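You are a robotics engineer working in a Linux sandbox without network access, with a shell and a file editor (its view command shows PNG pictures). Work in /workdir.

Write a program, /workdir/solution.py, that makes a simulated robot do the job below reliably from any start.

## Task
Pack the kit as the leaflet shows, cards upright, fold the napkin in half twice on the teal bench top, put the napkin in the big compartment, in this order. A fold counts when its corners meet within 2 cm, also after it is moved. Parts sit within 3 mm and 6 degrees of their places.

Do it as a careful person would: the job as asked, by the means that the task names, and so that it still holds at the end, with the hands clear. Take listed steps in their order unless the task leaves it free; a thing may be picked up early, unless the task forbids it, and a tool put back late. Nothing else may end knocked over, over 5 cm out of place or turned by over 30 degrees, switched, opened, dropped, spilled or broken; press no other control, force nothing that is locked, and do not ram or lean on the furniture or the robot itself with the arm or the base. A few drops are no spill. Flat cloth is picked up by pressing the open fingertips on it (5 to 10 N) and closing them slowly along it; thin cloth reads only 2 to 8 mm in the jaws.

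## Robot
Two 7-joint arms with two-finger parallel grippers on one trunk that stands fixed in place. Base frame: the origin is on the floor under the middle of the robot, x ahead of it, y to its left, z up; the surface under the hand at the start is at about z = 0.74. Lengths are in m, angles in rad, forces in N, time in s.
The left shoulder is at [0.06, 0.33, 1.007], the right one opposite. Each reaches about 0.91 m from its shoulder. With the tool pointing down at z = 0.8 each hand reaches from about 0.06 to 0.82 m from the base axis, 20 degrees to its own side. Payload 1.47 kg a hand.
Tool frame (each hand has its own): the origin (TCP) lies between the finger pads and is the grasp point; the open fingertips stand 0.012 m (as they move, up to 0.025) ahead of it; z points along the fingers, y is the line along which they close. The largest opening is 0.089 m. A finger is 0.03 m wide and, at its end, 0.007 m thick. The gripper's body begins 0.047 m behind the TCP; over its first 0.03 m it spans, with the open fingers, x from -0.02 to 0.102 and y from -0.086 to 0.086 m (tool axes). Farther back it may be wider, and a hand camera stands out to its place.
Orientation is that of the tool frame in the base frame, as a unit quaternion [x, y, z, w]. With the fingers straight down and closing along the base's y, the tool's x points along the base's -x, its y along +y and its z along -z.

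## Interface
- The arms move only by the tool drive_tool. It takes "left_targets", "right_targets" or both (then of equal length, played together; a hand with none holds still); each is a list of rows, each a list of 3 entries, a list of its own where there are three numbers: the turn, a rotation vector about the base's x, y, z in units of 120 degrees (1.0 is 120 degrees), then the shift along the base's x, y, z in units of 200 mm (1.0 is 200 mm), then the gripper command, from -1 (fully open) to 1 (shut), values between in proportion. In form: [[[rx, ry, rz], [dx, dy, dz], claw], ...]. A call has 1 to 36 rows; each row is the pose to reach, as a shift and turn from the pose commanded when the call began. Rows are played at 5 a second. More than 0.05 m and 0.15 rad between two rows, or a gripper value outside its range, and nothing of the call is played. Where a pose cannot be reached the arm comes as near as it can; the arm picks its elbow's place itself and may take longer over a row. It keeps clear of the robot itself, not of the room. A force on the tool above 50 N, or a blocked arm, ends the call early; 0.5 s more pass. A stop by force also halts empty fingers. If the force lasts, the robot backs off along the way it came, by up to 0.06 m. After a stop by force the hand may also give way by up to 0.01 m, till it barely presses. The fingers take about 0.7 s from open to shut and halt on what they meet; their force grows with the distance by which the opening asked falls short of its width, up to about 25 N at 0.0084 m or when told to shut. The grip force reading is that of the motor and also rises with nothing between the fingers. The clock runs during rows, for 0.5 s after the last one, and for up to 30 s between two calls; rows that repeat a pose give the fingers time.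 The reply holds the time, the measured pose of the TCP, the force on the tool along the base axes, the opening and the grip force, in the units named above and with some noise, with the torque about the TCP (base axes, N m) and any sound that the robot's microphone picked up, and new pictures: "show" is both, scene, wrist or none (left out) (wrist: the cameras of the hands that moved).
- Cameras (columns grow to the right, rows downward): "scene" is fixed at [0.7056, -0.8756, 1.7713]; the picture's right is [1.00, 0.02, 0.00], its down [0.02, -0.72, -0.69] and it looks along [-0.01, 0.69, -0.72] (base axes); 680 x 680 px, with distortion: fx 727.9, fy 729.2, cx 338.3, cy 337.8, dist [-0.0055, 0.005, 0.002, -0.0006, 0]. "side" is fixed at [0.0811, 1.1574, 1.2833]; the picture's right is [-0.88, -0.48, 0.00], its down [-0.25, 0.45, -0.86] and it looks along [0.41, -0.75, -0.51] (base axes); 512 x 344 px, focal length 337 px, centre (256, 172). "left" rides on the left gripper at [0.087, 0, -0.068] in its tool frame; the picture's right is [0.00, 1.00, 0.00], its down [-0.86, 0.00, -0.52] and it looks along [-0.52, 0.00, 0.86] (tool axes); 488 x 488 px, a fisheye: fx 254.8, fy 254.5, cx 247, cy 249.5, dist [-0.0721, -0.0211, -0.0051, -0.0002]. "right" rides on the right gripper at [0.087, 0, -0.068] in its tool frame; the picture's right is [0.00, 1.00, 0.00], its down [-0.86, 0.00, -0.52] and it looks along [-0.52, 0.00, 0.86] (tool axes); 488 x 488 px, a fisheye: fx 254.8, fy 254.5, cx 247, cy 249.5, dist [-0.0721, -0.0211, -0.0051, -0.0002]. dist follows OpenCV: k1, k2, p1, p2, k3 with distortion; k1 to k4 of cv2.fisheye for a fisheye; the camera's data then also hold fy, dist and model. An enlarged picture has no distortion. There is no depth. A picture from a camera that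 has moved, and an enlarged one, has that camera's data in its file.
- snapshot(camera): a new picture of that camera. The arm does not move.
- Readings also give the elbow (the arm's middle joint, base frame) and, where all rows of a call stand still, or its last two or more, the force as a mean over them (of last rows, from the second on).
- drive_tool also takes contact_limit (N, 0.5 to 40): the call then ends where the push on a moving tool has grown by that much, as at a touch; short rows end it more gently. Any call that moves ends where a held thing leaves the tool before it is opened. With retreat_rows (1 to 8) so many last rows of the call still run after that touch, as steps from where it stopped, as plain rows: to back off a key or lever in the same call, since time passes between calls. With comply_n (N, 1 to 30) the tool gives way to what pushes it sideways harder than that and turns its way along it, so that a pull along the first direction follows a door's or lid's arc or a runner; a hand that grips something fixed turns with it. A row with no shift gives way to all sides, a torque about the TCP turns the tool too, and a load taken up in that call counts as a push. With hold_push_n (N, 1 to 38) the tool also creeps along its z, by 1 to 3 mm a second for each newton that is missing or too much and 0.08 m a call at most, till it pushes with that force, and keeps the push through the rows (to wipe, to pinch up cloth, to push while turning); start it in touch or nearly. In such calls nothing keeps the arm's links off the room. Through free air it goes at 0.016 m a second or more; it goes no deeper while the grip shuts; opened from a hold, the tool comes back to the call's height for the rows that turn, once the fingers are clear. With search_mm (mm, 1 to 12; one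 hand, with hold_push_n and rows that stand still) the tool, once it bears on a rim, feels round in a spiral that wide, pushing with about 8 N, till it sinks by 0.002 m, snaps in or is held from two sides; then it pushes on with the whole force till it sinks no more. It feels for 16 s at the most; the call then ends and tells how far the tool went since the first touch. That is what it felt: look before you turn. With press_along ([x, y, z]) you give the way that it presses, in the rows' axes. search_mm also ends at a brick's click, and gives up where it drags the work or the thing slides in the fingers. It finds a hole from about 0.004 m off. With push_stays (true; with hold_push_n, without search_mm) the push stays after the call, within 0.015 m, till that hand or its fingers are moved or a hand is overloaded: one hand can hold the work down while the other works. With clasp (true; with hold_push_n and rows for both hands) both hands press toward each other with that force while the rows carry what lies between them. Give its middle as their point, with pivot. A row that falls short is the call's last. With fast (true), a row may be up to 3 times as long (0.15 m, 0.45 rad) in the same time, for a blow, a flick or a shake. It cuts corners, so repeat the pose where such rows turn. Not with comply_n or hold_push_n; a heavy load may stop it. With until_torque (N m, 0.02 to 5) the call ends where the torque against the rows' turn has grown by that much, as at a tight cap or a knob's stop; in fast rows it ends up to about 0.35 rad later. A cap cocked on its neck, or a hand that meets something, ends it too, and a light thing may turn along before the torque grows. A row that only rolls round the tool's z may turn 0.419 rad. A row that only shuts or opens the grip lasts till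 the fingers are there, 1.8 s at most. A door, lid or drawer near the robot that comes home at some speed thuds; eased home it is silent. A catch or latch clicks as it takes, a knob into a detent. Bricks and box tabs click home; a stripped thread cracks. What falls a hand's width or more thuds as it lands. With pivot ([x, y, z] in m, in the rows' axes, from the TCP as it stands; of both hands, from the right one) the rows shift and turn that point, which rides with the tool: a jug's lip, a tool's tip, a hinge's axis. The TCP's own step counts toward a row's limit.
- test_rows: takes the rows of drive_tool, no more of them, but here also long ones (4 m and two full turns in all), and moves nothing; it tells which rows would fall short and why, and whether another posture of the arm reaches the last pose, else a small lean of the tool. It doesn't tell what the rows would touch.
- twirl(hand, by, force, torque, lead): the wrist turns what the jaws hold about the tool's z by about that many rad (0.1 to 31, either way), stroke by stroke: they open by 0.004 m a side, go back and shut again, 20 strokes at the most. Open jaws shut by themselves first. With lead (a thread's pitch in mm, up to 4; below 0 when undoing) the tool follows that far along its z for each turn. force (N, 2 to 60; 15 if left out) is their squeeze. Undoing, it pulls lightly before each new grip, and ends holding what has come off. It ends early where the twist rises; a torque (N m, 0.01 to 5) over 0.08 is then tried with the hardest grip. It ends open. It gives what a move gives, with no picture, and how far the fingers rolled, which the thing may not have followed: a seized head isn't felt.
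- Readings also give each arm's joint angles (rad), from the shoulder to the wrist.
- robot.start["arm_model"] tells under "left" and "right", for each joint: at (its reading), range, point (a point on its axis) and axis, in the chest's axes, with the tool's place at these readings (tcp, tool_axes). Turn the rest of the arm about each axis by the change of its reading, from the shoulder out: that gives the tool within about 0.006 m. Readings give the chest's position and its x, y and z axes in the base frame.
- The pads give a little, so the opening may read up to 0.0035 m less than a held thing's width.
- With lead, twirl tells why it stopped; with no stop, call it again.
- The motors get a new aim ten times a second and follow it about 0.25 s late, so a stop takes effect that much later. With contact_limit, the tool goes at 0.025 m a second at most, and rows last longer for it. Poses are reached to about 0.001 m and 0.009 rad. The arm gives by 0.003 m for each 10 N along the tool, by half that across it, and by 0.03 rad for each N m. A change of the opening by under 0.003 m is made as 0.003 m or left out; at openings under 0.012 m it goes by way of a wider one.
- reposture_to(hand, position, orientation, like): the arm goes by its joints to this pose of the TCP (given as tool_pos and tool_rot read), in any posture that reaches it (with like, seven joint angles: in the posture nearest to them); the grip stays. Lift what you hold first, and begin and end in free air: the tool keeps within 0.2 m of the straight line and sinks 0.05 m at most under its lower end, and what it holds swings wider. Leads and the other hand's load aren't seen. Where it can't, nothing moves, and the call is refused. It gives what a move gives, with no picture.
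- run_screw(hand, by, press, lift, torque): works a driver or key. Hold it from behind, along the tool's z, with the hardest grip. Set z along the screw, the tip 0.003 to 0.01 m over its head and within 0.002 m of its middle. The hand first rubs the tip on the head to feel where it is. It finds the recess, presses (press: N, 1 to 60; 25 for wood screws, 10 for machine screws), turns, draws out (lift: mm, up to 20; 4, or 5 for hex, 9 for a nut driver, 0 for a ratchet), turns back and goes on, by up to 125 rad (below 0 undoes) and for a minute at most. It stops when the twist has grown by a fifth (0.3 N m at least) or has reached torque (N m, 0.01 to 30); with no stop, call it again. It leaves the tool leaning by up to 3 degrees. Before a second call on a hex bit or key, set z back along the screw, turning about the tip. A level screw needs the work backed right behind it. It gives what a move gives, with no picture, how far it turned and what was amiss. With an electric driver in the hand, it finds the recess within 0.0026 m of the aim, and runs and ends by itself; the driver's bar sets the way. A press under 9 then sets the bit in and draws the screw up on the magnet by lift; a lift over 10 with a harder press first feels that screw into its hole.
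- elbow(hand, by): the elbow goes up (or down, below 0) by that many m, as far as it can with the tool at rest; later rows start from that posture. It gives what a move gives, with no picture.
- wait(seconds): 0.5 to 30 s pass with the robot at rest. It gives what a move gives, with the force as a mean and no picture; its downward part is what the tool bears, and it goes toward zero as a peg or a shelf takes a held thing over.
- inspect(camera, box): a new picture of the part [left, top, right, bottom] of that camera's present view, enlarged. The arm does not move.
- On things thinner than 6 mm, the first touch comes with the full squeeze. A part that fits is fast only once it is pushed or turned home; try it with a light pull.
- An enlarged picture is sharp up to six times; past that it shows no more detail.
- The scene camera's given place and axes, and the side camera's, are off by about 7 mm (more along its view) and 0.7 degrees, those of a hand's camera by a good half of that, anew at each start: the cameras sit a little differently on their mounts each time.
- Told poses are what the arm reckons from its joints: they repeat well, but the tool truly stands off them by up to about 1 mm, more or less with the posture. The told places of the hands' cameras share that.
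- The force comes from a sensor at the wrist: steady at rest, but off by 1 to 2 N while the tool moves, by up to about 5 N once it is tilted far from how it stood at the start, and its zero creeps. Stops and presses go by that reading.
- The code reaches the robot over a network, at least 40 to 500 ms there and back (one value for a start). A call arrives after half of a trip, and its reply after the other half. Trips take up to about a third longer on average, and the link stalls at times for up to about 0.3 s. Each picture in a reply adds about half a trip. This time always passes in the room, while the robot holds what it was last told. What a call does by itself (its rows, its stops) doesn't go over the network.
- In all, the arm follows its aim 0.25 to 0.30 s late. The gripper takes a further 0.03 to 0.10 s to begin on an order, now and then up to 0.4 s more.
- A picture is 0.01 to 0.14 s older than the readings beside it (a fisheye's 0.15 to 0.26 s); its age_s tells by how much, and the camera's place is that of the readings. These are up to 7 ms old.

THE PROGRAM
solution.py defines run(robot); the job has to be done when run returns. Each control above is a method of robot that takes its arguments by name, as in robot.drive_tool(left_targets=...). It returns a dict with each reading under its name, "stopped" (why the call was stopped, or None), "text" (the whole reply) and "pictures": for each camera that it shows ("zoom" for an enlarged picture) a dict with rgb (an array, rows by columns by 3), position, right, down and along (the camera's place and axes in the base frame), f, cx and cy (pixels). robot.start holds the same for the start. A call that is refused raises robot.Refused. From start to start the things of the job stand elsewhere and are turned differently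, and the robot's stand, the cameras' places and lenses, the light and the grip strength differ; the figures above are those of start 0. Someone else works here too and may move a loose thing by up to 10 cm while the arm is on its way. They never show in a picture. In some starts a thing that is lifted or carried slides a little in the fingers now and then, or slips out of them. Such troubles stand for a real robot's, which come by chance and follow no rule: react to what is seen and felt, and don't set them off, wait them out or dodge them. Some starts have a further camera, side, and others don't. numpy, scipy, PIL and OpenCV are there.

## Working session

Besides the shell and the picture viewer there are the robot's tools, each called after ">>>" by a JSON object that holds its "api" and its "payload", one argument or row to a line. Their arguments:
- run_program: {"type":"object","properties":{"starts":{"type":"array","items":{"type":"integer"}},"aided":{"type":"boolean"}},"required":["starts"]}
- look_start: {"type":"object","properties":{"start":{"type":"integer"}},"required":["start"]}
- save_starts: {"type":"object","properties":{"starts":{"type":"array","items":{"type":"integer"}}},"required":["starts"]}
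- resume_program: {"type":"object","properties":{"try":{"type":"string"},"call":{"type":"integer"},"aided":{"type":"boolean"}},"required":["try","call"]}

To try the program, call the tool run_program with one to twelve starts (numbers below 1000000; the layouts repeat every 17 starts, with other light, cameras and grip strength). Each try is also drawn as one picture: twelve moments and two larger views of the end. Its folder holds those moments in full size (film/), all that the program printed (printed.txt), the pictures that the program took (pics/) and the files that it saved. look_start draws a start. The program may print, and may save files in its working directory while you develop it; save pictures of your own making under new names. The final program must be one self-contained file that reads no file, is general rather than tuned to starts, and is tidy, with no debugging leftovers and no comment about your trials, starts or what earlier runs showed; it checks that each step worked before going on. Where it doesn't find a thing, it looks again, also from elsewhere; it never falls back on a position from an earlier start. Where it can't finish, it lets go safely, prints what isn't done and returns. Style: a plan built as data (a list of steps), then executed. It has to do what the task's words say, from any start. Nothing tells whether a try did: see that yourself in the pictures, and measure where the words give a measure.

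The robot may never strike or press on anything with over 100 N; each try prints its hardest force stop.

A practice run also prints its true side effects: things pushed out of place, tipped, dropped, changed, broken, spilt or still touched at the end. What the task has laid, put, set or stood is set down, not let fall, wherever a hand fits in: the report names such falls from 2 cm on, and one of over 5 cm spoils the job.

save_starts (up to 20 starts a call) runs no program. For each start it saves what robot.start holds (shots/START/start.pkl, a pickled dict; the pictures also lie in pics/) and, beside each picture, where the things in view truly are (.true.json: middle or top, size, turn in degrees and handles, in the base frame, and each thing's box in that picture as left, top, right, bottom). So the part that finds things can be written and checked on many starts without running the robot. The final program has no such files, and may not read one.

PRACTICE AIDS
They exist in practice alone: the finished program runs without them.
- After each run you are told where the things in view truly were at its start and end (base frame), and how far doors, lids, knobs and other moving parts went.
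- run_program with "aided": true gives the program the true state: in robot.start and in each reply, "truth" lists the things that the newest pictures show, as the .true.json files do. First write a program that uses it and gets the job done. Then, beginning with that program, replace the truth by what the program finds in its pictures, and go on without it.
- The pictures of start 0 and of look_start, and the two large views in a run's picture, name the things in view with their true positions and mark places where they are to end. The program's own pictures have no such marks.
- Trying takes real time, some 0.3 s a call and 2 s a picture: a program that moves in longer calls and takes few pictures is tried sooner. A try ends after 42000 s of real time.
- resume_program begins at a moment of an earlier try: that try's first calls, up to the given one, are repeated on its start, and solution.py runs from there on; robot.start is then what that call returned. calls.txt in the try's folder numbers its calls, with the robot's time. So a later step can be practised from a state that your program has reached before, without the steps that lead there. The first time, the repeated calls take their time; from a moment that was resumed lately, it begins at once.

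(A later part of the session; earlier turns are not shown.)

```bash
cd /workdir; cat dev/p4_parts.py dev/p5_plan.py
```

```text
# ---------------------------------------------------------------- the parts

class Part:
    """A part of the kit. Its frame starts under its foot, and seat is that frame's place in the box.

    The patches (height, colour, size) tell how it looks from above. The fingers reach down to one of
    the heights in depths, each with its cost. It sinks by socket into its seat, the last of that by
    drop on its own where the fingers cannot follow.
    """

    def __init__(self, name, seat, socket, depths, patches, drop=0.0):
        self.name, self.seat, self.socket, self.patches = name, seat, socket, patches
        self.depths, self.drop = depths, drop
        self.pose, self.packed = None, False

    def grips(self):
        """The ways to hold it: (the tool's pose in its frame, the width held, how awkward that is)."""
        for depth, shallow in self.depths.items():
            for yaw, width, awkward in self.holds(depth):
                for tilt in rad(np.arange(0, 56, 5)):
                    corner = np.array([0.023 * np.sin(tilt) - 0.015 * np.cos(tilt), 0, -0.023 * np.cos(tilt) - 0.015 * np.sin(tilt)])
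                    pose = upright(depth * UP, yaw) @ tool([-max(corner[0], 0), 0, -corner[2]], 0, tilt)
                    yield pose, width, awkward + shallow + ((tilt - rad(22)) / rad(20)) ** 2


class Round(Part):
    """A container, given by its profile (r, z in mm) and the heights at which its colour changes."""

    rest, turns, sole = 0.0, rad(np.arange(0, 360, 10)), np.zeros((1, 3))

    def __init__(self, name, hole, profile, bands, depths, patches, drop=0.0):
        super().__init__(name, Pose([*HOLES[hole][:2], FLOOR]), TRAY - FLOOR, depths, patches, drop)
        self.r, self.z = np.array(profile, float).T * MM
        self.bands, self.height = np.array(bands) * MM, self.z[-1]
        levels = np.union1d(self.z, np.arange(0.01, self.height, 0.01))
        self.cloud = np.vstack([ring(z * UP, self.radius(z), count=16)[:, :3] for z in levels])

    def radius(self, z):
        return np.interp(z, self.z, self.r, -1, -1)

    def holds(self, depth):
        return [(0.0, 2 * self.radius(np.linspace(depth, self.height, 40)).max(), 0)]

    def outline(self, eye, sunk=0.0):
        """The rings and flank lines that stand out from this place."""
        levels = np.concatenate([self.z, self.bands])
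        slopes = np.diff(self.r) / np.diff(self.z)
        below, above = (np.array([1e3, *slopes, -1e3])[np.searchsorted(self.z, levels + step)] for step in (-1e-6, 1e-6))
        rows = []
        for k, z in enumerate(levels):
            circle = ring(z * UP, self.radius(z), count=40)
            sight = eye.p - circle[:, :3]
            low, high = ((sight * circle[:, 6:9]).sum(1) > slope * sight[:, 2] for slope in (below[k], above[k]))
            rows.append(circle[low | high if k >= len(self.z) else (low != high) & (below[k] > above[k])])
        for k, slope in enumerate(slopes):
            share = (self.r[k] + slope * (eye.p[2] - self.z[k])) / (norm(eye.p[:2]) + 1e-9)
            for side in (-1, 1) if abs(share) < 0.9 else ():
                out = heading(bearing(eye.p) + side * np.arccos(share))
                rows.append(edge(*[self.r[j] * out + self.z[j] * UP for j in (k, k + 1)], out, step=0.0025))
        rows = np.vstack(rows)
        rays = rows[:, None, :3] + unit(eye.p - rows[:, None, :3]) * np.arange(0.002, 0.11, 0.003)[:, None]
        return rows[(norm(rays[..., :2], axis=-1) > self.radius(rays[..., 2]) - 0.0003).all(1) & (rows[:, 2] >= sunk)]


class Flat(Part):
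    """A card or board that stands in a rack, with its x along its length."""

    rest, turns = 0.004, (0.0, np.pi)

    def __init__(self, name, place, size, mouth, depths, patches):
        super().__init__(name, upright(place, np.pi / 2), mouth - place[2], depths, patches)
        self.length, self.thickness, self.height = np.array(size) * MM
        self.sole = np.array([[-0.5, 0, 0], [0.5, 0, 0]]) * self.length
        self.cloud = np.array([[x, y * self.thickness / 2, z] for y in (-1, 1)
                               for x in np.linspace(-0.5, 0.5, size[0] // 6) * self.length
                               for z in np.linspace(0, self.height, 5)])

    def holds(self, depth):
        by_faces = [(yaw, self.thickness, 0) for yaw in (0, np.pi)]
        return by_faces + [(yaw, self.length, 1) for yaw in (-np.pi / 2, np.pi / 2) if self.length < 0.07]

    def outline(self, eye, sunk=0.0):
        """The edges between the faces that are seen from this place and those that are not."""
        half = np.array([self.length, self.thickness, self.height - sunk]) / 2
        middle, rows = (sunk + half[2]) * UP, []
        for axes in (np.roll(np.eye(3), k, 0) for k in range(3)):
            for one, other in (axes[1:] * [[a], [b]] for a in (-1, 1) for b in (-1, 1)):
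                centre = middle + half * (one + other)
                if ((eye.p - centre) @ one > 0) != ((eye.p - centre) @ other > 0):
                    reach = half * axes[0] - 0.0005 * axes[0]
                    rows.append(edge(centre - reach, centre + reach, unit(one + other), step=np.clip(norm(reach) / 15, 0.0003, 0.004)))
        return np.vstack(rows)


def kit():
    """The parts in the leaflet's order."""
    def jar(name, hole, colour):
        return Round(name, hole, [(15, 0), (15, 48), (13, 53), (14.4, 54.5), (14.4, 65), (13.6, 66)], [29, 39.6],
                     {0.033: 0, 0.042: 1}, [(0.065, colour, [0.029])])

    return [
        Flat('divider', (GUIDE_LINE, 0, FLOOR), (218, 6, 46), RIM, {0.02: 0},
             [(height, FOREST, [0.218, 0.008]) for height in (0.03, 0.046)]),
        Round('garlic bulb', 0, [(15, 0), (18, 5.5), (19.3, 9), (19.5, 19.5), (17, 27.5), (10, 36), (4, 42), (3, 52)], [],
              {0.011: 0, 0.016: 4}, [(0.022, IVORY, [0.037])], drop=0.0105),
        Round('salt pot', 1, [(20, 0), (20, 56.5), (19, 58)], [25, 41.8, 50], {0.026: 0, 0.034: 1}, [(0.057, WHITE, [0.04])]),
        Round('vinegar bottle', 2, [(18, 0), (18, 66), (14, 77), (8.2, 85), (7.7, 96), (9, 97), (9, 107)], [29, 55],
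              {0.088: 0}, [(0.105, GOLD, [0.018]), (0.072, AMBER, [0.034])]),
        Round('tamper', 3, [(16.5, 0), (16.5, 31.5), (9, 42), (8.4, 69), (11, 83), (6, 90)], [],
              {0.062: 0}, [(0.084, WOOD, [0.021]), (0.025, WOOD, [0.033])]),
        jar('dill jar', 4, GREEN), jar('mustard jar', 5, YELLOW), jar('chilli jar', 6, RED), jar('peppercorn jar', 7, BLACK),
        Flat('gift card', (SLOT_LINE, SLOTS[0][0], 0.004), (90, 3, 58), RACK, {0.035: 0},
             [(height, PAPER, [0.09, 0.006]) for height in (0.03, 0.055)]),
        Flat('price ticket', (SLOT_LINE, SLOTS[1][0], 0.004), (48, 4, 50), RACK, {0.0345: 0},
             [(0.015, WALNUT, [0.06, 0.032]), (0.048, BLACK, [0.048, 0.006])])]


def locate(part, views, pose, reaches, others=(), sunk=None, lean=0.0):
    """Lays the outline of a standing part onto the pictures; gives its pose and the share that was met."""
    sunk = sunk or (RACK - part.rest if part.rest else 0.0)
    terms = []
    for view in views:
        nearer = [other.pose(other.cloud) for other in others if norm(other.pose.p - view.eye.p) < norm(pose.p - view.eye.p)]
        terms.append((view, cover(view, nearer, gripper_mask(view)), lambda eye: part.outline(eye, sunk),
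                      lambda x, view=view: pose.nudged(x).inv() @ view.eye))
    x, met, count = fit(terms, np.array([0.01, 0.01, 0, lean, 0, 0.1 if part.rest else 0]) + 1e-6, reaches)
    return pose.nudged(x), met * (count > 12)


def locate_near(part, views, pose, reaches, others=(), lean=0.0):
    """The same, tried again from starts that are turned and shifted."""
    best = locate(part, views, pose, reaches, others, lean=lean)
    for step in np.array([[0, 0, 0.1], [0, 0.004, 0], [0.005, 0, 0]])[0 if part.rest else 1:]:
        middle = best[0]
        for k in (-1, 1, -2, 2, -3, 3):
            if best[1] < (0.98 if part.rest else 0.8):
                found = locate(part, views, middle.nudged(flat(k * step)), reaches, others, lean=lean)
                best = found if found[1] > best[1] + 0.02 else best
    return best


def spot_parts(parts, views, box):
    """Finds the parts on the bench: by their colours first, then by their outlines. Gives those not found."""
    chart = Chart(views, (0.2, box.p[1] - 0.56), (1.02, box.p[1] + 0.12))
    x, y, _ = np.moveaxis(box.inv()(chart.grid), -1, 0)
    beside = (abs(x) > 0.19) | (abs(y) > 0.13)
    guesses = []
    for part in parts:
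        for pose, colour in chart.guesses(part.patches, 3, beside):
            if colour > 0.1:
                pose, met = locate(part, views, pose + part.rest * UP, (0.005, 0.003, 0.002))
                guesses.append((colour + met, met, part, pose))
    missing, taken = list(parts), []
    for score, met, part, pose in sorted(guesses, key=lambda guess: -guess[0]):
        if part in missing and met > 0.35 and all(norm(pose.p - other) > 0.025 for other in taken):
            part.pose = locate_near(part, views, pose, (0.004, 0.003, 0.002))[0]
            missing.remove(part)
            taken.append(pose.p)
    spot_parts.guesses = guesses
    return missing


# ---------------------------------------------------------------- choosing a grasp

def box_cloud():
    """Points on the box's walls and guide posts."""
    lines = []
    for x0, x1, y, z in ((-0.166, 0.18, 0.118, RIM), (-0.1578, 0.1722, 0.11, RIM), (-0.1578, 0.1722, 0.11, 0.028)):
        loop = np.array([[x0, -y, z], [x1, -y, z], [x1, y, z], [x0, y, z]])
        lines += [edge(a, b, UP)[:, :3] for a, b in zip(loop, np.roll(loop, 1, 0))]
    return np.vstack(lines + [corners([0.047, -0.1045, RIM], [0.064, 0.1045, RIM])])


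BOX_CLOUD = box_cloud()


class Room:
    """What a hand has to keep clear of: the bench, the box and points on the things about."""

    def __init__(self, box, points):
        self.box, self.points = box, points

    def near(self, pose):
        return Room(self.box, self.points[norm(self.points - pose.p, axis=1) < 0.22])

    def ground(self, points):
        """The height of the bench, the box's floor or its tray under each point."""
        x, y, _ = np.moveaxis(self.box.inv()(points), -1, 0)
        return BENCH + ((abs(x - 0.007) < 0.17) & (abs(y) < 0.115)) * np.where(x > GUIDE_LINE + 0.003, TRAY, FLOOR)

    def gaps(self, pose, width, opening):
        """How far a hand is from the things and from the ground, while its fingers move between two widths."""
        inner, outer, tip = width / 2, opening / 2, max(fingertip(width), fingertip(opening))
        low, high = np.array([[[-0.015, inner, tip - 0.04], [0.015, outer + 0.007, tip]],
                              [[-0.009, inner, tip - 0.05], [0.009, outer + 0.015, tip - 0.01]],
                              [[-0.018, inner, -0.06], [0.018, outer + 0.04, tip - 0.037]],
                              [[-0.02, 0, -0.077], [0.102, 0.05, -0.047]],
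                              [[-0.045, 0, -0.3], [0.11, 0.075, -0.077]]]).transpose(1, 0, 2)
        local = pose.inv()(self.points)[:, None]
        local[..., 1] = abs(local[..., 1])
        hull = pose(np.where(corners([0, 0, 0], [1, 1, 1])[:, None], high, low * [1, 0, 1] - high * [0, 1, 0]).reshape(-1, 3))
        return (norm(np.maximum(0, np.maximum(low - local, local - high)), axis=-1).min(initial=1.0),
                (hull[:, 2] - self.ground(hull)).min())


class Stance:
    """One way for a hand to stand at a part, with its cost."""

    def __init__(self, hand, pose, grip, width, play, room):
        self.hand, self.pose, self.tool, self.width = hand, pose, pose @ grip, width
        self.opening = max(width + 2 * play, 0.013)
        self.cost = np.inf
        swing, spare = hand.arm.swing(self.tool), hand.arm.spare(self.tool + 0.06 * UP)
        if abs(swing) < rad(115) and spare > 0.008:
            gap, above = room.gaps(self.tool, width, self.opening)
            if gap > 0.4 * play and above > 0:
                self.cost = (swing / rad(50)) ** 2 + 8 * max(0, 1 - gap / (2 * play)) ** 2 + 4 * max(0, 1 - spare / 0.03) ** 2

    @cached_property
    def strain(self):
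        """The further cost of a posture with the wrist nearly straight, or folded close to the trunk."""
        joints = self.hand.arm.posture(self.tool)
        if joints is None or self.tool([0, 0, -0.25])[0] < 0.2:
            return np.inf
        return 30 * max(0, 0.3 - joints[5]) + 8 * max(0, joints[3] - 2.3)


def choose(hands, part, goal, room):
    """The best pair of stances, with one grip, to take the part where it is and to set it at the goal."""
    def stances(hand, pose, grip, width, play):
        near = room.near(pose)
        every = [Stance(hand, pose @ upright(0 * UP, yaw), grip, width, play, near) for yaw in part.turns]
        return sorted((stance for stance in every if stance.cost < np.inf), key=lambda stance: stance.cost)[:8]

    options = []
    for hand in hands:
        for grip, width, awkward in part.grips():
            takes = stances(hand, part.pose, grip, width, 0.004)
            sets = stances(hand, goal, grip, width, 0.0018) if takes else []
            options += [(awkward + take.cost + put.cost + (hand.side > 0), take, put) for take in takes for put in sets]
    best, least = None, np.inf
    for cost, take, put in sorted(options, key=lambda option: option[0]):
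        if cost < least and cost + take.strain < least and cost + take.strain + put.strain < least:
            best, least = (take, put), cost + take.strain + put.strain
    choose.cost = least
    return best
```

```bash
cd /workdir; cat dev/p6_pack.py dev/p9_job.py dev/pk.py dev/full.py dev/dbg.py dev/nap_only.py b.sh r.sh
```

```text
# ---------------------------------------------------------------- packing

class Hold:
    """A part in the fingers, with its pose in the tool frame.

    Later changes are measured against how it looked when it was gripped, so that errors of its model drop out.
    A card between the pads shows only its edge, so it is felt rather than looked at.
    """

    def __init__(self, hand, part):
        self.hand, self.part, self.width, self.pose = hand, part, hand.width, hand.pose.inv() @ part.pose
        self.edge_on = self.width < 0.01
        if self.edge_on:
            square = turn(np.cross(self.pose.R[:, 1], [0, np.sign(self.pose.R[1, 1]), 0]))
            self.pose = Pose(self.pose.p * [1, 0, 1], square @ self.pose.R)
        else:
            view = self.look()
            self.pose = view.tcp.inv() @ locate(part, [view], part.pose, (0.002, 0.001, 0.0007), lean=0.01 * bool(part.rest))[0]
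            self.seen, self.clear = self.match(view, self.pose, (0.001, 0.0005, 0.003), (0.001, 0.0007))

    @property
    def place(self):
        return self.hand.pose @ self.pose

    def keep(self, stopped):
        """Passes on why a move stopped, unless the part is gone."""
        if 'left the tool' in (stopped or '') or self.hand.width < 0.5 * self.width:
            raise Slipped(f'the {self.part.name} slipped out of the fingers')
        return stopped

    def move(self, *places, **options):
        return self.keep(self.hand.move(*[place @ self.pose.inv() for place in places], **options))

    def sink(self, level, limit):
        """Lowers the part's foot toward a height till it meets so much force; gives the height it is at."""
        self.move(self.place.at_height(level), pace=0.006, contact_limit=limit)
        return self.place.p[2]

    def look(self):
        points = self.pose(self.part.cloud)
        return self.hand.look(self.hand.pose(points[points[:, 0] > -0.06]), pad=10)

    def match(self, view, start, freedom, reaches):
        """Fits the outline, free by so much to sink, to shift level and to turn between the pads."""
        def moved(x):
            return Pose(x[0] * down + x[1] * np.cross([0, 1, 0], down) + [0, x[2], 0], turn([x[3], x[4], x[5]])) @ start

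        def outline(eye):
            rows = self.part.outline(eye)
            return rows[rows[:, 2] > RACK] if self.part.rest else rows

        down, eye = -view.tcp.R[2], view.tcp.inv() @ view.eye
        spread = [*freedom[:2], 0.0005, 0.001, freedom[2], 0.001]
        x, met, count = fit([(view, gripper_mask(view), outline, lambda x: moved(x).inv() @ eye)], spread, reaches)
        return moved(x), met * (count > 12)

    def check(self, view=None):
        """Looks whether the part has slid or turned in the fingers; tells if it was made out."""
        view = view or self.look()
        down = -view.tcp.R[2]
        tries = [self.match(view, self.seen + drop * down, (0.01, 0.0001, 0.001), (0.002, 0.001, 0.0007))
                 for drop in (0, 0.004, 0.008, 0.013)]
        seen, met = max(tries, key=lambda found: found[1])
        self.how = 'sunk', round(met, 2)
        if met < self.clear - 0.12:
            tries = [self.match(view, Pose(drop * down, turn([0, pitch, 0])) @ self.seen, (0.01, 0.01, 0.2), (0.004, 0.002, 0.001, 0.0007))
                     for drop in (0, 0.006, 0.012) for pitch in (0, -0.08, 0.08, -0.16, 0.16)]
            seen, met = max([(seen, met + 0.1)] + tries, key=lambda found: found[1])
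            self.how += ('free', round(max(t[1] for t in tries), 2))
        if met > 0.4:
            self.pose, self.seen = seen @ self.seen.inv() @ self.pose, seen
        return met > 0.4


class Packer:
    """Keeps track of the box and the parts, and sets the parts into their seats."""

    def __init__(self, rig):
        self.rig, self.box = rig, None
        self.parts = {part.name: part for part in kit()}

    def others(self, part=None):
        return [other for other in self.parts.values() if other is not part and other.pose]

    def room(self, part):
        return Room(self.box, np.vstack([self.box(BOX_CLOUD)] + [other.pose(other.cloud) for other in self.others(part)]))

    def place_box(self, box):
        self.box = box
        for part in self.parts.values():
            if part.packed:
                part.pose = box @ part.seat

    def seek_box(self, hand):
        for x, y in ((0.58, 0.1 * hand.side), (0.6, -0.1 * hand.side), (0.45, 0), (0.7, 0.2 * hand.side)):
            hand.go(viewpoint([x, y, BENCH], -0.3 * hand.side, rad(20), 0.45), hold=2)
            box = find_box(hand.look())
            if box:
                return self.place_box(box)
        raise Trouble('the box is not to be seen')

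    def calibrate(self, name):
        """Works out how the hand's camera really sits, from views of the box and of the fingers."""
        hand = getattr(self.rig, name)
        self.rig.other(hand).park()
        for _ in range(3):
            self.seek_box(hand)
            views, azimuth = [], hand.arm.azimuth(self.box.p)
            for yaw, tilt, distance, x in ((0, 31, 0.36, -0.04), (-45, 15, 0.3, -0.05), (45, 15, 0.3, -0.05),
                                           (0, 45, 0.3, 0.08), (0, 20, 0.22, -0.02)):
                hand.move(viewpoint(self.box([x, 0, 0.02]), azimuth + rad(yaw), rad(tilt), distance), hold=2)
                views.append(hand.look(self.box(BOX_CLOUD)))
            hand.grip(0.06)
            fingers = hand.look(hand.pose(corners([-0.015, -0.04, -0.01], [0.015, 0.04, 0.025])))
            hand.grip(OPEN)
            fix, box, met = solve_mount(views, fingers, self.box)
            say(name, 'cal', fix * 1000, met)
            if met > 0.5:
                hand.fix = fix
                return self.place_box(box)
        raise Trouble(f'the {name} camera cannot be calibrated')

    def survey(self):
        """Looks over the bench beside the box till every part still to be packed is found."""
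        hand, views = self.rig.right, []
        self.rig.left.park()
        hand.grip(OPEN)
        for spots in SURVEYS:
            for x, y, yaw, tilt in spots:
                hand.go(hand.arm.eased(overhead([x, self.box.p[1] + y, BENCH], rad(yaw), 0.33, rad(tilt))), hold=3)
                views.append(hand.look())
            missing = spot_parts([part for part in self.parts.values() if not part.packed], views, self.box)
            say('survey', [part.name for part in missing])
            if not missing:
                return
        raise Trouble('not found: ' + ', '.join(part.name for part in missing))

    def approach(self, part, take):
        """Takes the hand over the part and looks at it closely; tells if it stands as expected."""
        hand, expected = take.hand, part.pose
        self.rig.other(hand).park()
        hand.grip(take.opening + 0.03)
        stations, views = [take.tool + 0.06 * UP], []
        if take.width < 0.01:
            aside = part.pose.R[:, 1] * np.sign(part.pose.R[:, 1] @ (hand.arm.shoulder - part.pose.p))
            stations.insert(0, hand.arm.eased((take.tool + 0.12 * aside).at_height(CRUISE)))
        for station in stations:
            stopped = hand.go(station, hold=3)
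            views.append(hand.look(part.pose(part.cloud), pad=14))
        pose, met = locate_near(part, views, part.pose, (0.004, 0.003, 0.002, 0.001, 0.0007), self.others(part), 0.01 * bool(part.rest))
        say(' pre', stopped, (expected.inv() @ pose).p * 1000, np.degrees(wrap(pose.yaw - expected.yaw)), met)
        if met < 0.5:
            self.survey()
            return False
        part.pose = pose
        return expected.gap(pose)[0] < 0.005 and expected.gap(pose)[1] < 0.1

    def take(self, part, take, grip):
        """Grips the part; gives the hold, or None."""
        hand = take.hand
        hand.grip(take.opening)
        stopped = hand.move(grip + 0.03 * UP, grip, pace=0.02, contact_limit=4)
        if not stopped:
            hand.grip(0)
            if abs(hand.width - take.width) < 0.003:
                hold = Hold(hand, part)
                say(' grip', hand.width - take.width, ((hand.pose @ hold.pose).p - part.pose.p) * 1000, hold.edge_on or hold.clear)
                if hold.edge_on or hold.clear > 0.4:
                    return hold
        say(' NO GRIP', stopped, hand.width)
        hand.grip(take.opening)
        hand.move(hand.pose + 0.06 * UP, pace=0.02)
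        return None

    def carry(self, hold, goal):
        """Takes the part over its goal, just high enough to pass over what stands in between."""
        hand, start, points = hold.hand, hold.place, self.room(hold.part).points
        way = (goal.p - start.p)[:2]
        shares = np.clip((points[:, :2] - start.p[:2]) @ way / (way @ way + 1e-9), 0, 1)
        aside = norm(points[:, :2] - start.p[:2] - shares[:, None] * way, axis=1) - norm(hold.part.cloud[:, :2], axis=1).max()
        foot = max(BENCH + 0.06, points[aside < 0.03, 2].max(initial=0) + 0.02, points[aside < 0.15, 2].max(initial=0) - 0.025)
        hold.move(start.at_height(max(start.p[2], min(foot, start.p[2] + 0.02))), pace=0.012)
        stations = hand.route(goal @ hold.pose.inv(), foot + hand.pose.p[2] - hold.place.p[2])
        hold.keep(hand.travel(stations, 0.035))
        hold.keep(hand.move(stations[-1], hold=1))

    def sight_box(self, hold, seat):
        """Takes the box's pose anew as this hand sees it over the seat, and follows the box if it has been moved."""
        for _ in range(3):
            view = hold.hand.look(self.box(seat(corners([-0.1, -0.1, 0.016], [0.1, 0.1, 0.016]))))
            lumps = [other.pose(other.cloud) for other in self.others(hold.part)] + [hold.place(hold.part.cloud)]
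            hidden = cv2.dilate(cover(view, lumps, gripper_mask(view)), np.ones((5, 5)))
            x, met, count = fit([(view, hidden, box_outline, lambda x: self.box.nudged(x).inv() @ view.eye)],
                                [0.003, 0.003, 0.001, 0.0005, 0.0005, 0.02], (0.005, 0.003, 0.002, 0.001, 0.0007))
            say(' box', x * 1000, met, count)
            if met > 0.5 and count > 12:
                self.place_box(self.box.nudged(flat(x[[0, 1, 5]])))
                return
            hold.keep(hold.hand.move(hold.hand.arm.eased(hold.hand.pose + 0.15 * UP), hold=2))
            self.place_box(find_box(hold.hand.look(), self.box) or self.box)
            self.carry(hold, self.box @ seat)
        raise Trouble('the box is not to be made out')

    def tamp(self, hold, seat):
        """Presses a card's edge on the box's near wall, which sets it level in the fingers and tells how low it hangs."""
        wall = self.box @ Pose([-0.1617, seat.p[1], RIM], seat.R)
        self.carry(hold, wall)
        level = hold.sink(wall.p[2] - 0.004, 12)
        say(' tamp', (level - wall.p[2]) * 1000)
        hold.pose = hold.hand.pose.inv() @ hold.place.at_height(wall.p[2])
        self.carry(hold, self.box @ seat)

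    def lower(self, hold, goal):
        """Lowers the part into its seat, circling under a light push if it meets the edge; tells if it went in."""
        hand, part, floor = hold.hand, hold.part, goal.p[2]
        mouth, target = part.socket - part.drop, floor - 0.004 * (not part.drop)
        for k in range(4):
            stopped = hold.move(goal + (mouth + 0.012 - 0.0015 * k) * UP, pace=0.015, hold=1, contact_limit=4)
            if stopped or abs((goal.inv() @ hold.place)(part.sole) - part.sole)[:, :2].max() < 0.0005:
                break
        heights = [hold.sink(target, 2) - floor]
        for radius in (0.0012, 0.0012, 0.0018, 0.0024):
            if heights[-1] > 0.55 * mouth:
                middle = (goal @ hold.pose.inv()).at_height(hand.pose.p[2])
                circle = [middle + radius * heading(goal.yaw + k * np.pi / 4) for k in range(2, 11)]
                hold.keep(hand.play(circle + [middle], hold_push_n=2 if mouth > 0.02 else 3, press_along=[0, 0, -1]))
                heights.append(hold.place.p[2] - floor)
        if 0.001 < heights[-1] < mouth - 0.002:
            heights.append(hold.sink(target, 7) - floor)
        say(' lower', k, np.array(heights) * 1000, (goal.inv() @ hold.place).p[:2] * 1000)
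        if heights[-1] < 0.0045 or heights[0] - heights[-1] > max(mouth - 0.003, 0.008):
            if hold.edge_on or not part.rest or hold.check() and norm((goal.inv() @ hold.place).p[:2]) < 0.004:
                return True
        hold.move(hold.place.at_height(floor + mouth + 0.025), pace=0.01)
        return False

    def insert(self, hold, seat):
        for attempt in range(5):
            before = hold.pose
            if not hold.edge_on:
                ok = hold.check()
                say(' held', ok, (hold.pose.p - before.p) @ hold.hand.pose.R.T * 1000, turn_of(hold.pose.R @ before.R.T) * 1000, hold.how[1:])
            elif attempt:
                self.tamp(hold, seat)
            self.sight_box(hold, seat)
            probe(self, hold.part, hold.hand, hold.pose)
            if self.lower(hold, self.box @ seat):
                return
        raise Trouble(f'the {hold.part.name} does not go into its seat')

    def straighten(self, hand, part, top):
        """Nudges a card that leans in its slot upright, between fingers that do not quite grip it."""
        hand.grip(0.016)
        hand.move(top + -0.012 * UP, pace=0.01, hold=1)
        self.rig.grip([hand], part.thickness + 0.0025, rows=4)
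        hand.grip(0.016)

    def sits(self, hand, part):
        """Tells if the part stands where it was set: a card by a touch on its top, a container by a look."""
        if part.rest:
            top = part.pose(part.height * UP)
            yaw = hand.arm.azimuth(top) + wrap(part.pose.yaw - hand.arm.azimuth(top), np.pi)
            tap = hand.arm.eased(tips_at(top, yaw, 0.0, 0))
            hand.grip(0)
            hand.move(tap + 0.025 * UP)
            probe(self, part, None, None)
            touched = hand.move(tap + -0.007 * UP, pace=0.006, contact_limit=5)
            excess = hand.pose(corners([-0.015, 0, fingertip(0)], [0.015, 0, fingertip(0)]))[:, 2].min() - top[2]
            hand.move(tap + 0.008 * UP)
            if touched and part.socket < 0.02:
                self.straighten(hand, part, tap)
            hand.move(hand.pose + 0.04 * UP, pace=0.02)
            say(' tap', bool(touched), excess * 1000)
            probe(self, part, None, None)
            return bool(touched) and abs(excess) < 0.003
        view = hand.look(part.pose(part.cloud), pad=10)
        seen, met = locate(part, [view], part.pose, (0.003, 0.002, 0.001), self.others(part), part.socket)
        say(' sits', (part.pose.inv() @ seen).p * 1000, met)
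        return met > 0.4 and seen.gap(part.pose)[0] < 0.004

    def plan(self, part):
        """The stances to take the part to its seat, or else to stand it in the big compartment for another grip."""
        for goal in [part.seat + part.drop * UP] + [Pose(BAY)] * (not part.rest):
            pair = choose(self.rig.hands, part, self.box @ goal, self.room(part))
            if pair:
                return *pair, goal.p[0] != BAY[0]
        raise Trouble(f'no hand can take the {part.name} to its seat')

    def pack(self, name):
        part = self.parts[name]
        for _ in range(6):
            take, put, final = self.plan(part)
            hand, grip, seat = take.hand, take.pose.inv() @ take.tool, self.box.inv() @ put.pose
            say(name, hand.name, np.degrees(np.arccos(-take.tool.R[2, 2])), choose.cost, final)
            part.pose = take.pose
            hold = self.approach(part, take) and self.take(part, take, part.pose @ grip)
            if not hold:
                continue
            self.carry(hold, self.box @ seat)
            if final:
                self.insert(hold, seat)
            else:
                hold.sink(put.pose.p[2] - 0.004, 3)
            hand.grip(put.opening)
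            hand.move(hand.pose + 0.06 * UP, pace=0.02, hold=1)
            part.pose, part.packed = self.box @ seat + -part.drop * final * UP, final
            if final:
                if not self.sits(hand, part):
                    print('NOT SITTING', name)
                return
        raise Trouble(f'the {name} cannot be packed')


# Where the camera stands to look over the parts: x, y from the box, yaw and tilt in degrees.
SURVEYS = (((0.36, -0.27, 0, 10), (0.52, -0.36, 0, 17), (0.64, -0.2, 0, 23), (0.79, -0.3, 0, 31)),
           ((0.72, -0.42, -20, 25), (0.8, -0.14, 20, 33), (0.45, -0.15, 40, 12), (0.33, -0.42, -30, 8)))


# ---------------------------------------------------------------- the job

def make_plan(rig, packer, folder):
    """The steps of the job: (what it is, action, its arguments)."""
    return [
        ('raise the arms', rig.wake, ()),
        *[(f'calibrate the {name} camera', packer.calibrate, (name,)) for name in HANDS],
        ('find the parts', packer.survey, ()),
        *[(f'pack the {name}', packer.pack, (name,)) for name in packer.parts],
        ('find the napkin', folder.find, ()),
        ('fold the napkin once', folder.fold_first, ()),
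        ('fold the napkin again', folder.fold_second, ()),
        ('turn the napkin to the box', folder.turn_to_box, ()),
        ('put the napkin in the big compartment', folder.stow, ()),
        ('take the hands away', rig.withdraw, ()),
    ]


def carry_out(action, arguments):
    """Does one step, and begins it anew if what it needs has been moved."""
    for _ in range(3):
        try:
            return action(*arguments)
        except Moved:
            continue
    return action(*arguments)


def run(robot):
    rig = Rig(robot)
    packer = Packer(rig)
    plan = make_plan(rig, packer, Folder(rig, packer))
    for number, (_, action, arguments) in enumerate(plan):
        try:
            carry_out(action, arguments)
        except (Trouble, robot.Refused) as trouble:
            print(f'Stopped: {trouble}. Not done: ' + '; '.join(name for name, _, _ in plan[number:-1]) + '.')
            rig.withdraw()
            return
    print('The kit is packed, and the napkin lies folded in the big compartment.')
TN={'divider':'box divider','garlic bulb':'garlic bulb','salt pot':'salt pot','vinegar bottle':'vinegar bottle','tamper':'wooden tamper','dill jar':'dill seed jar','mustard jar':'mustard seed jar','chilli jar':'chilli flake jar','peppercorn jar':'peppercorn jar','gift card':'gift card','price ticket':'kit price ticket'}
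SAID = []
def say(*a):
    f = lambda v: f'{v:.4f}' if isinstance(v, float) and 0 < abs(v) < 0.01 else f'{v:.2f}' if isinstance(v, float) else np.array2string(v, precision=1, floatmode='fixed', separator=',').replace(' ', '') if isinstance(v, np.ndarray) else str(v)
    SAID.append(f'{len(LOG):3d} ' + ' '.join(map(f, a))); open('said.txt', 'w').write('\n'.join(SAID) + '\n')
def probe(pk, part, hand, held):
    r = pk.rig.reading
    if hand is None:
        if 'truth' in r and TN[part.name] in things(r): t = things(r)[TN[part.name]]; say('  true-placed', (np.array(t['centre']) - part.pose([0, 0, part.height / 2])) * 1000, 'tilt', t['tilt'])
        return
    LOG[-1]['held'] = (held.p, held.R); LOG[-1]['part'] = part.name
    if 'truth' in r and TN[part.name] in things(r):
        t = things(r)[TN[part.name]]; c = (hand.pose @ held)([0, 0, part.height / 2])
        say('  true-believed', (np.array(t['centre']) - c) * 1000, 'tilt', t['tilt'])

def aftermath(pk):
    rig = pk.rig; rig.note(rig.robot.wait(seconds=2))
    for h in rig.hands: h.look()
    r = rig.note(rig.robot.snapshot(camera='scene')); LOG.append(dict(rgb=r['pictures']['scene']['rgb'], tag='scene'))
def C(rig): return np.array(things(rig.reading)['napkin']['own_corners'])
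def has(rig): return 'truth' in rig.reading and 'napkin' in things(rig.reading)
def rectify(v, f, w, h, cell=0.0005, z=0.002):
    xs = np.arange(-w / 2, w / 2, cell); ys = np.arange(h / 2, -h / 2, -cell)
    return sample(v.rgb, v.project(f(np.stack([*np.meshgrid(xs, ys), np.full((len(ys), len(xs)), z)], -1))))
def state(rig, tag, along, across=None):
    if not has(rig): return
    c = C(rig); across = -np.cross(UP, along) if across is None else across; ints = lambda v: str((np.array(v) * 1000).round().astype(int).tolist()).replace(' ', '')
    pairs = [norm(c[i] - c[j]) for i in range(4) for j in range(i)]
    if min(pairs) > 0.2: return say(tag, 'open', ints(c[:, :2]))
    if max(pairs) > 0.2:
        a = unit((c[0] + c[3] - c[1] - c[2]) * [1, 1, 0]); b = -UP if tag == 'hang' else np.cross(UP, a)
        return say(tag, 'STRIP lower-top A', ints([(c[3] - c[0]) @ a, (c[3] - c[0]) @ b]), 'B', ints([(c[2] - c[1]) @ a, (c[2] - c[1]) @ b]))
    d = (c - c[1])[[2, 3, 0]]
    say(tag, 'SQUARE along', ints(d @ along), 'across', ints(d @ across), 'MAX', round(max(pairs) * 1000), things(rig.reading)['napkin']['lies_open'], round(rig.reading['clock']))
def peek(who, tag, what):
    if isinstance(who, Rig):
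        if tag in SHOTS:
            h = min(who.hands, key=lambda h: h.pose.p[2] - 0.02 * h.side); TAG[0] = 'p'; h.look(h.pose(corners([0, -0.04, -0.01], [0.03, 0.04, 0.04])), pad=20); TAG[0] = ''
        return state(who, tag, -UP if tag == 'hang' else -what, np.cross(UP, what))
    if tag == 'stowed':
        LOG.append(dict(rgb=rectify(what, who.packer.box @ Pose(BAY), 0.24, 0.24), tag='rect')); return state(who.rig, tag, who.packer.box.R[:, 1])
    f = who.cloth.facing(rad(25)); big = who.cloth.sides(0).max() > 0.2
    LOG.append(dict(rgb=rectify(what, f, 0.38 if big else 0.22, 0.38 if who.cloth.sides(0).min() > 0.2 else 0.22), tag='rect'))
    x = f.R[:, 0]
    if has(who.rig) and not big:
        d = C(who.rig).mean(0) - f.p; x = max([-f.R[:, 0], f.R[:, 1]], key=lambda a: d @ a - np.cross(UP, a) @ d)
    state(who.rig, tag, x)
def aftermath(rig):
    rig.note(rig.robot.wait(seconds=2))
    r = rig.note(rig.robot.snapshot(camera='scene')); LOG.append(dict(rgb=r['pictures']['scene']['rgb'], tag='scene'))
SKIP = ()
def run(robot):
    rig = Rig(robot); packer = Packer(rig); folder = Folder(rig, packer); failed = False
    try:
        for name, action, arguments in make_plan(rig, packer, folder):
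            if name.startswith(SKIP) or failed and name.startswith('pack'): continue
            say('==', name, round(rig.reading['clock']))
            try: carry_out(action, arguments)
            except (Trouble, robot.Refused) as e:
                print('TROUBLE', name, e); say('TROUBLE', e); aftermath(rig); rig.withdraw(); failed = True
                if not name.startswith('pack'): break
            if name.startswith('calibrate'): say('fix', str([(h.fix * 1000).round(3).tolist() for h in rig.hands]), str(packer.box.p.round(4).tolist()), str(round(packer.box.yaw, 4)))
        print(' | '.join(s[4:] for s in SAID if s[4:].startswith(('seen S', 'stowed'))))
    finally: dump()

SHOTS = ('tipped', 'pinched', 'ironed', 'landed')
CAMS = {}
def zoom(rig, point, half=0.16, cam='scene', tag='z'):
    d = rig.robot.snapshot(camera=cam)['pictures'][cam] if cam not in CAMS else CAMS[cam]; CAMS[cam] = d
    v = View(d); px = v.project(np.array(point)); h = half * v.f[0] / norm(np.array(point) - v.eye.p)
    b = np.clip([px - h, px + h], 0, np.array(d['rgb'].shape[1::-1])).ravel().astype(int).tolist()
    try: r = rig.robot.inspect(camera=cam, box=b); LOG.append(dict(rgb=r['pictures']['zoom']['rgb'], tag=tag))
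    except rig.robot.Refused: pass


# ---- dev only
import pickle
LOG = []
TAG = ['']
_look = Hand.look
def look(self, *a, **k):
    v = _look(self, *a, **k)
    import sys
    LOG.append(dict(rgb=v.rgb, tag=TAG[0] or sys._getframe(1).f_code.co_name, hand=self.name, told=(v.told.p, v.told.R), tcp=(v.tcp.p, v.tcp.R), f=v.f, c=v.c, model=v.model, k=v.k,
                    width=v.width, fix=self.fix.copy(), truth=self.rig.reading.get('truth'), joints=self.read('joint angles'), meas=(self.pose.p, self.pose.R), clock=self.rig.reading.get('clock')))
    return v
Hand.look = look
def dump(): pickle.dump(LOG, open('log.pkl', 'wb'))
def things(r): return {t['name']: t for t in (r['truth']['things'] if isinstance(r['truth'], dict) else r['truth'])}
np.set_printoptions(precision=4, suppress=True, linewidth=160)
SKIP = ('pack', 'find the parts', 'calibrate the right')
#!/bin/bash
# dev build: parts + debug hooks + experiment files
cd /workdir; cat dev/p[0-9]_*.py dev/dbg.py "$@" > solution.py; python3 -m py_compile solution.py
#!/bin/bash
# resume build: parameters as arguments (python lines)
cd /workdir; printf '%s\n' "" "$@" > dev/x.py; ./b.sh dev/pk.py dev/full.py dev/res.py dev/nx.py dev/ex1.py dev/x.py
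```

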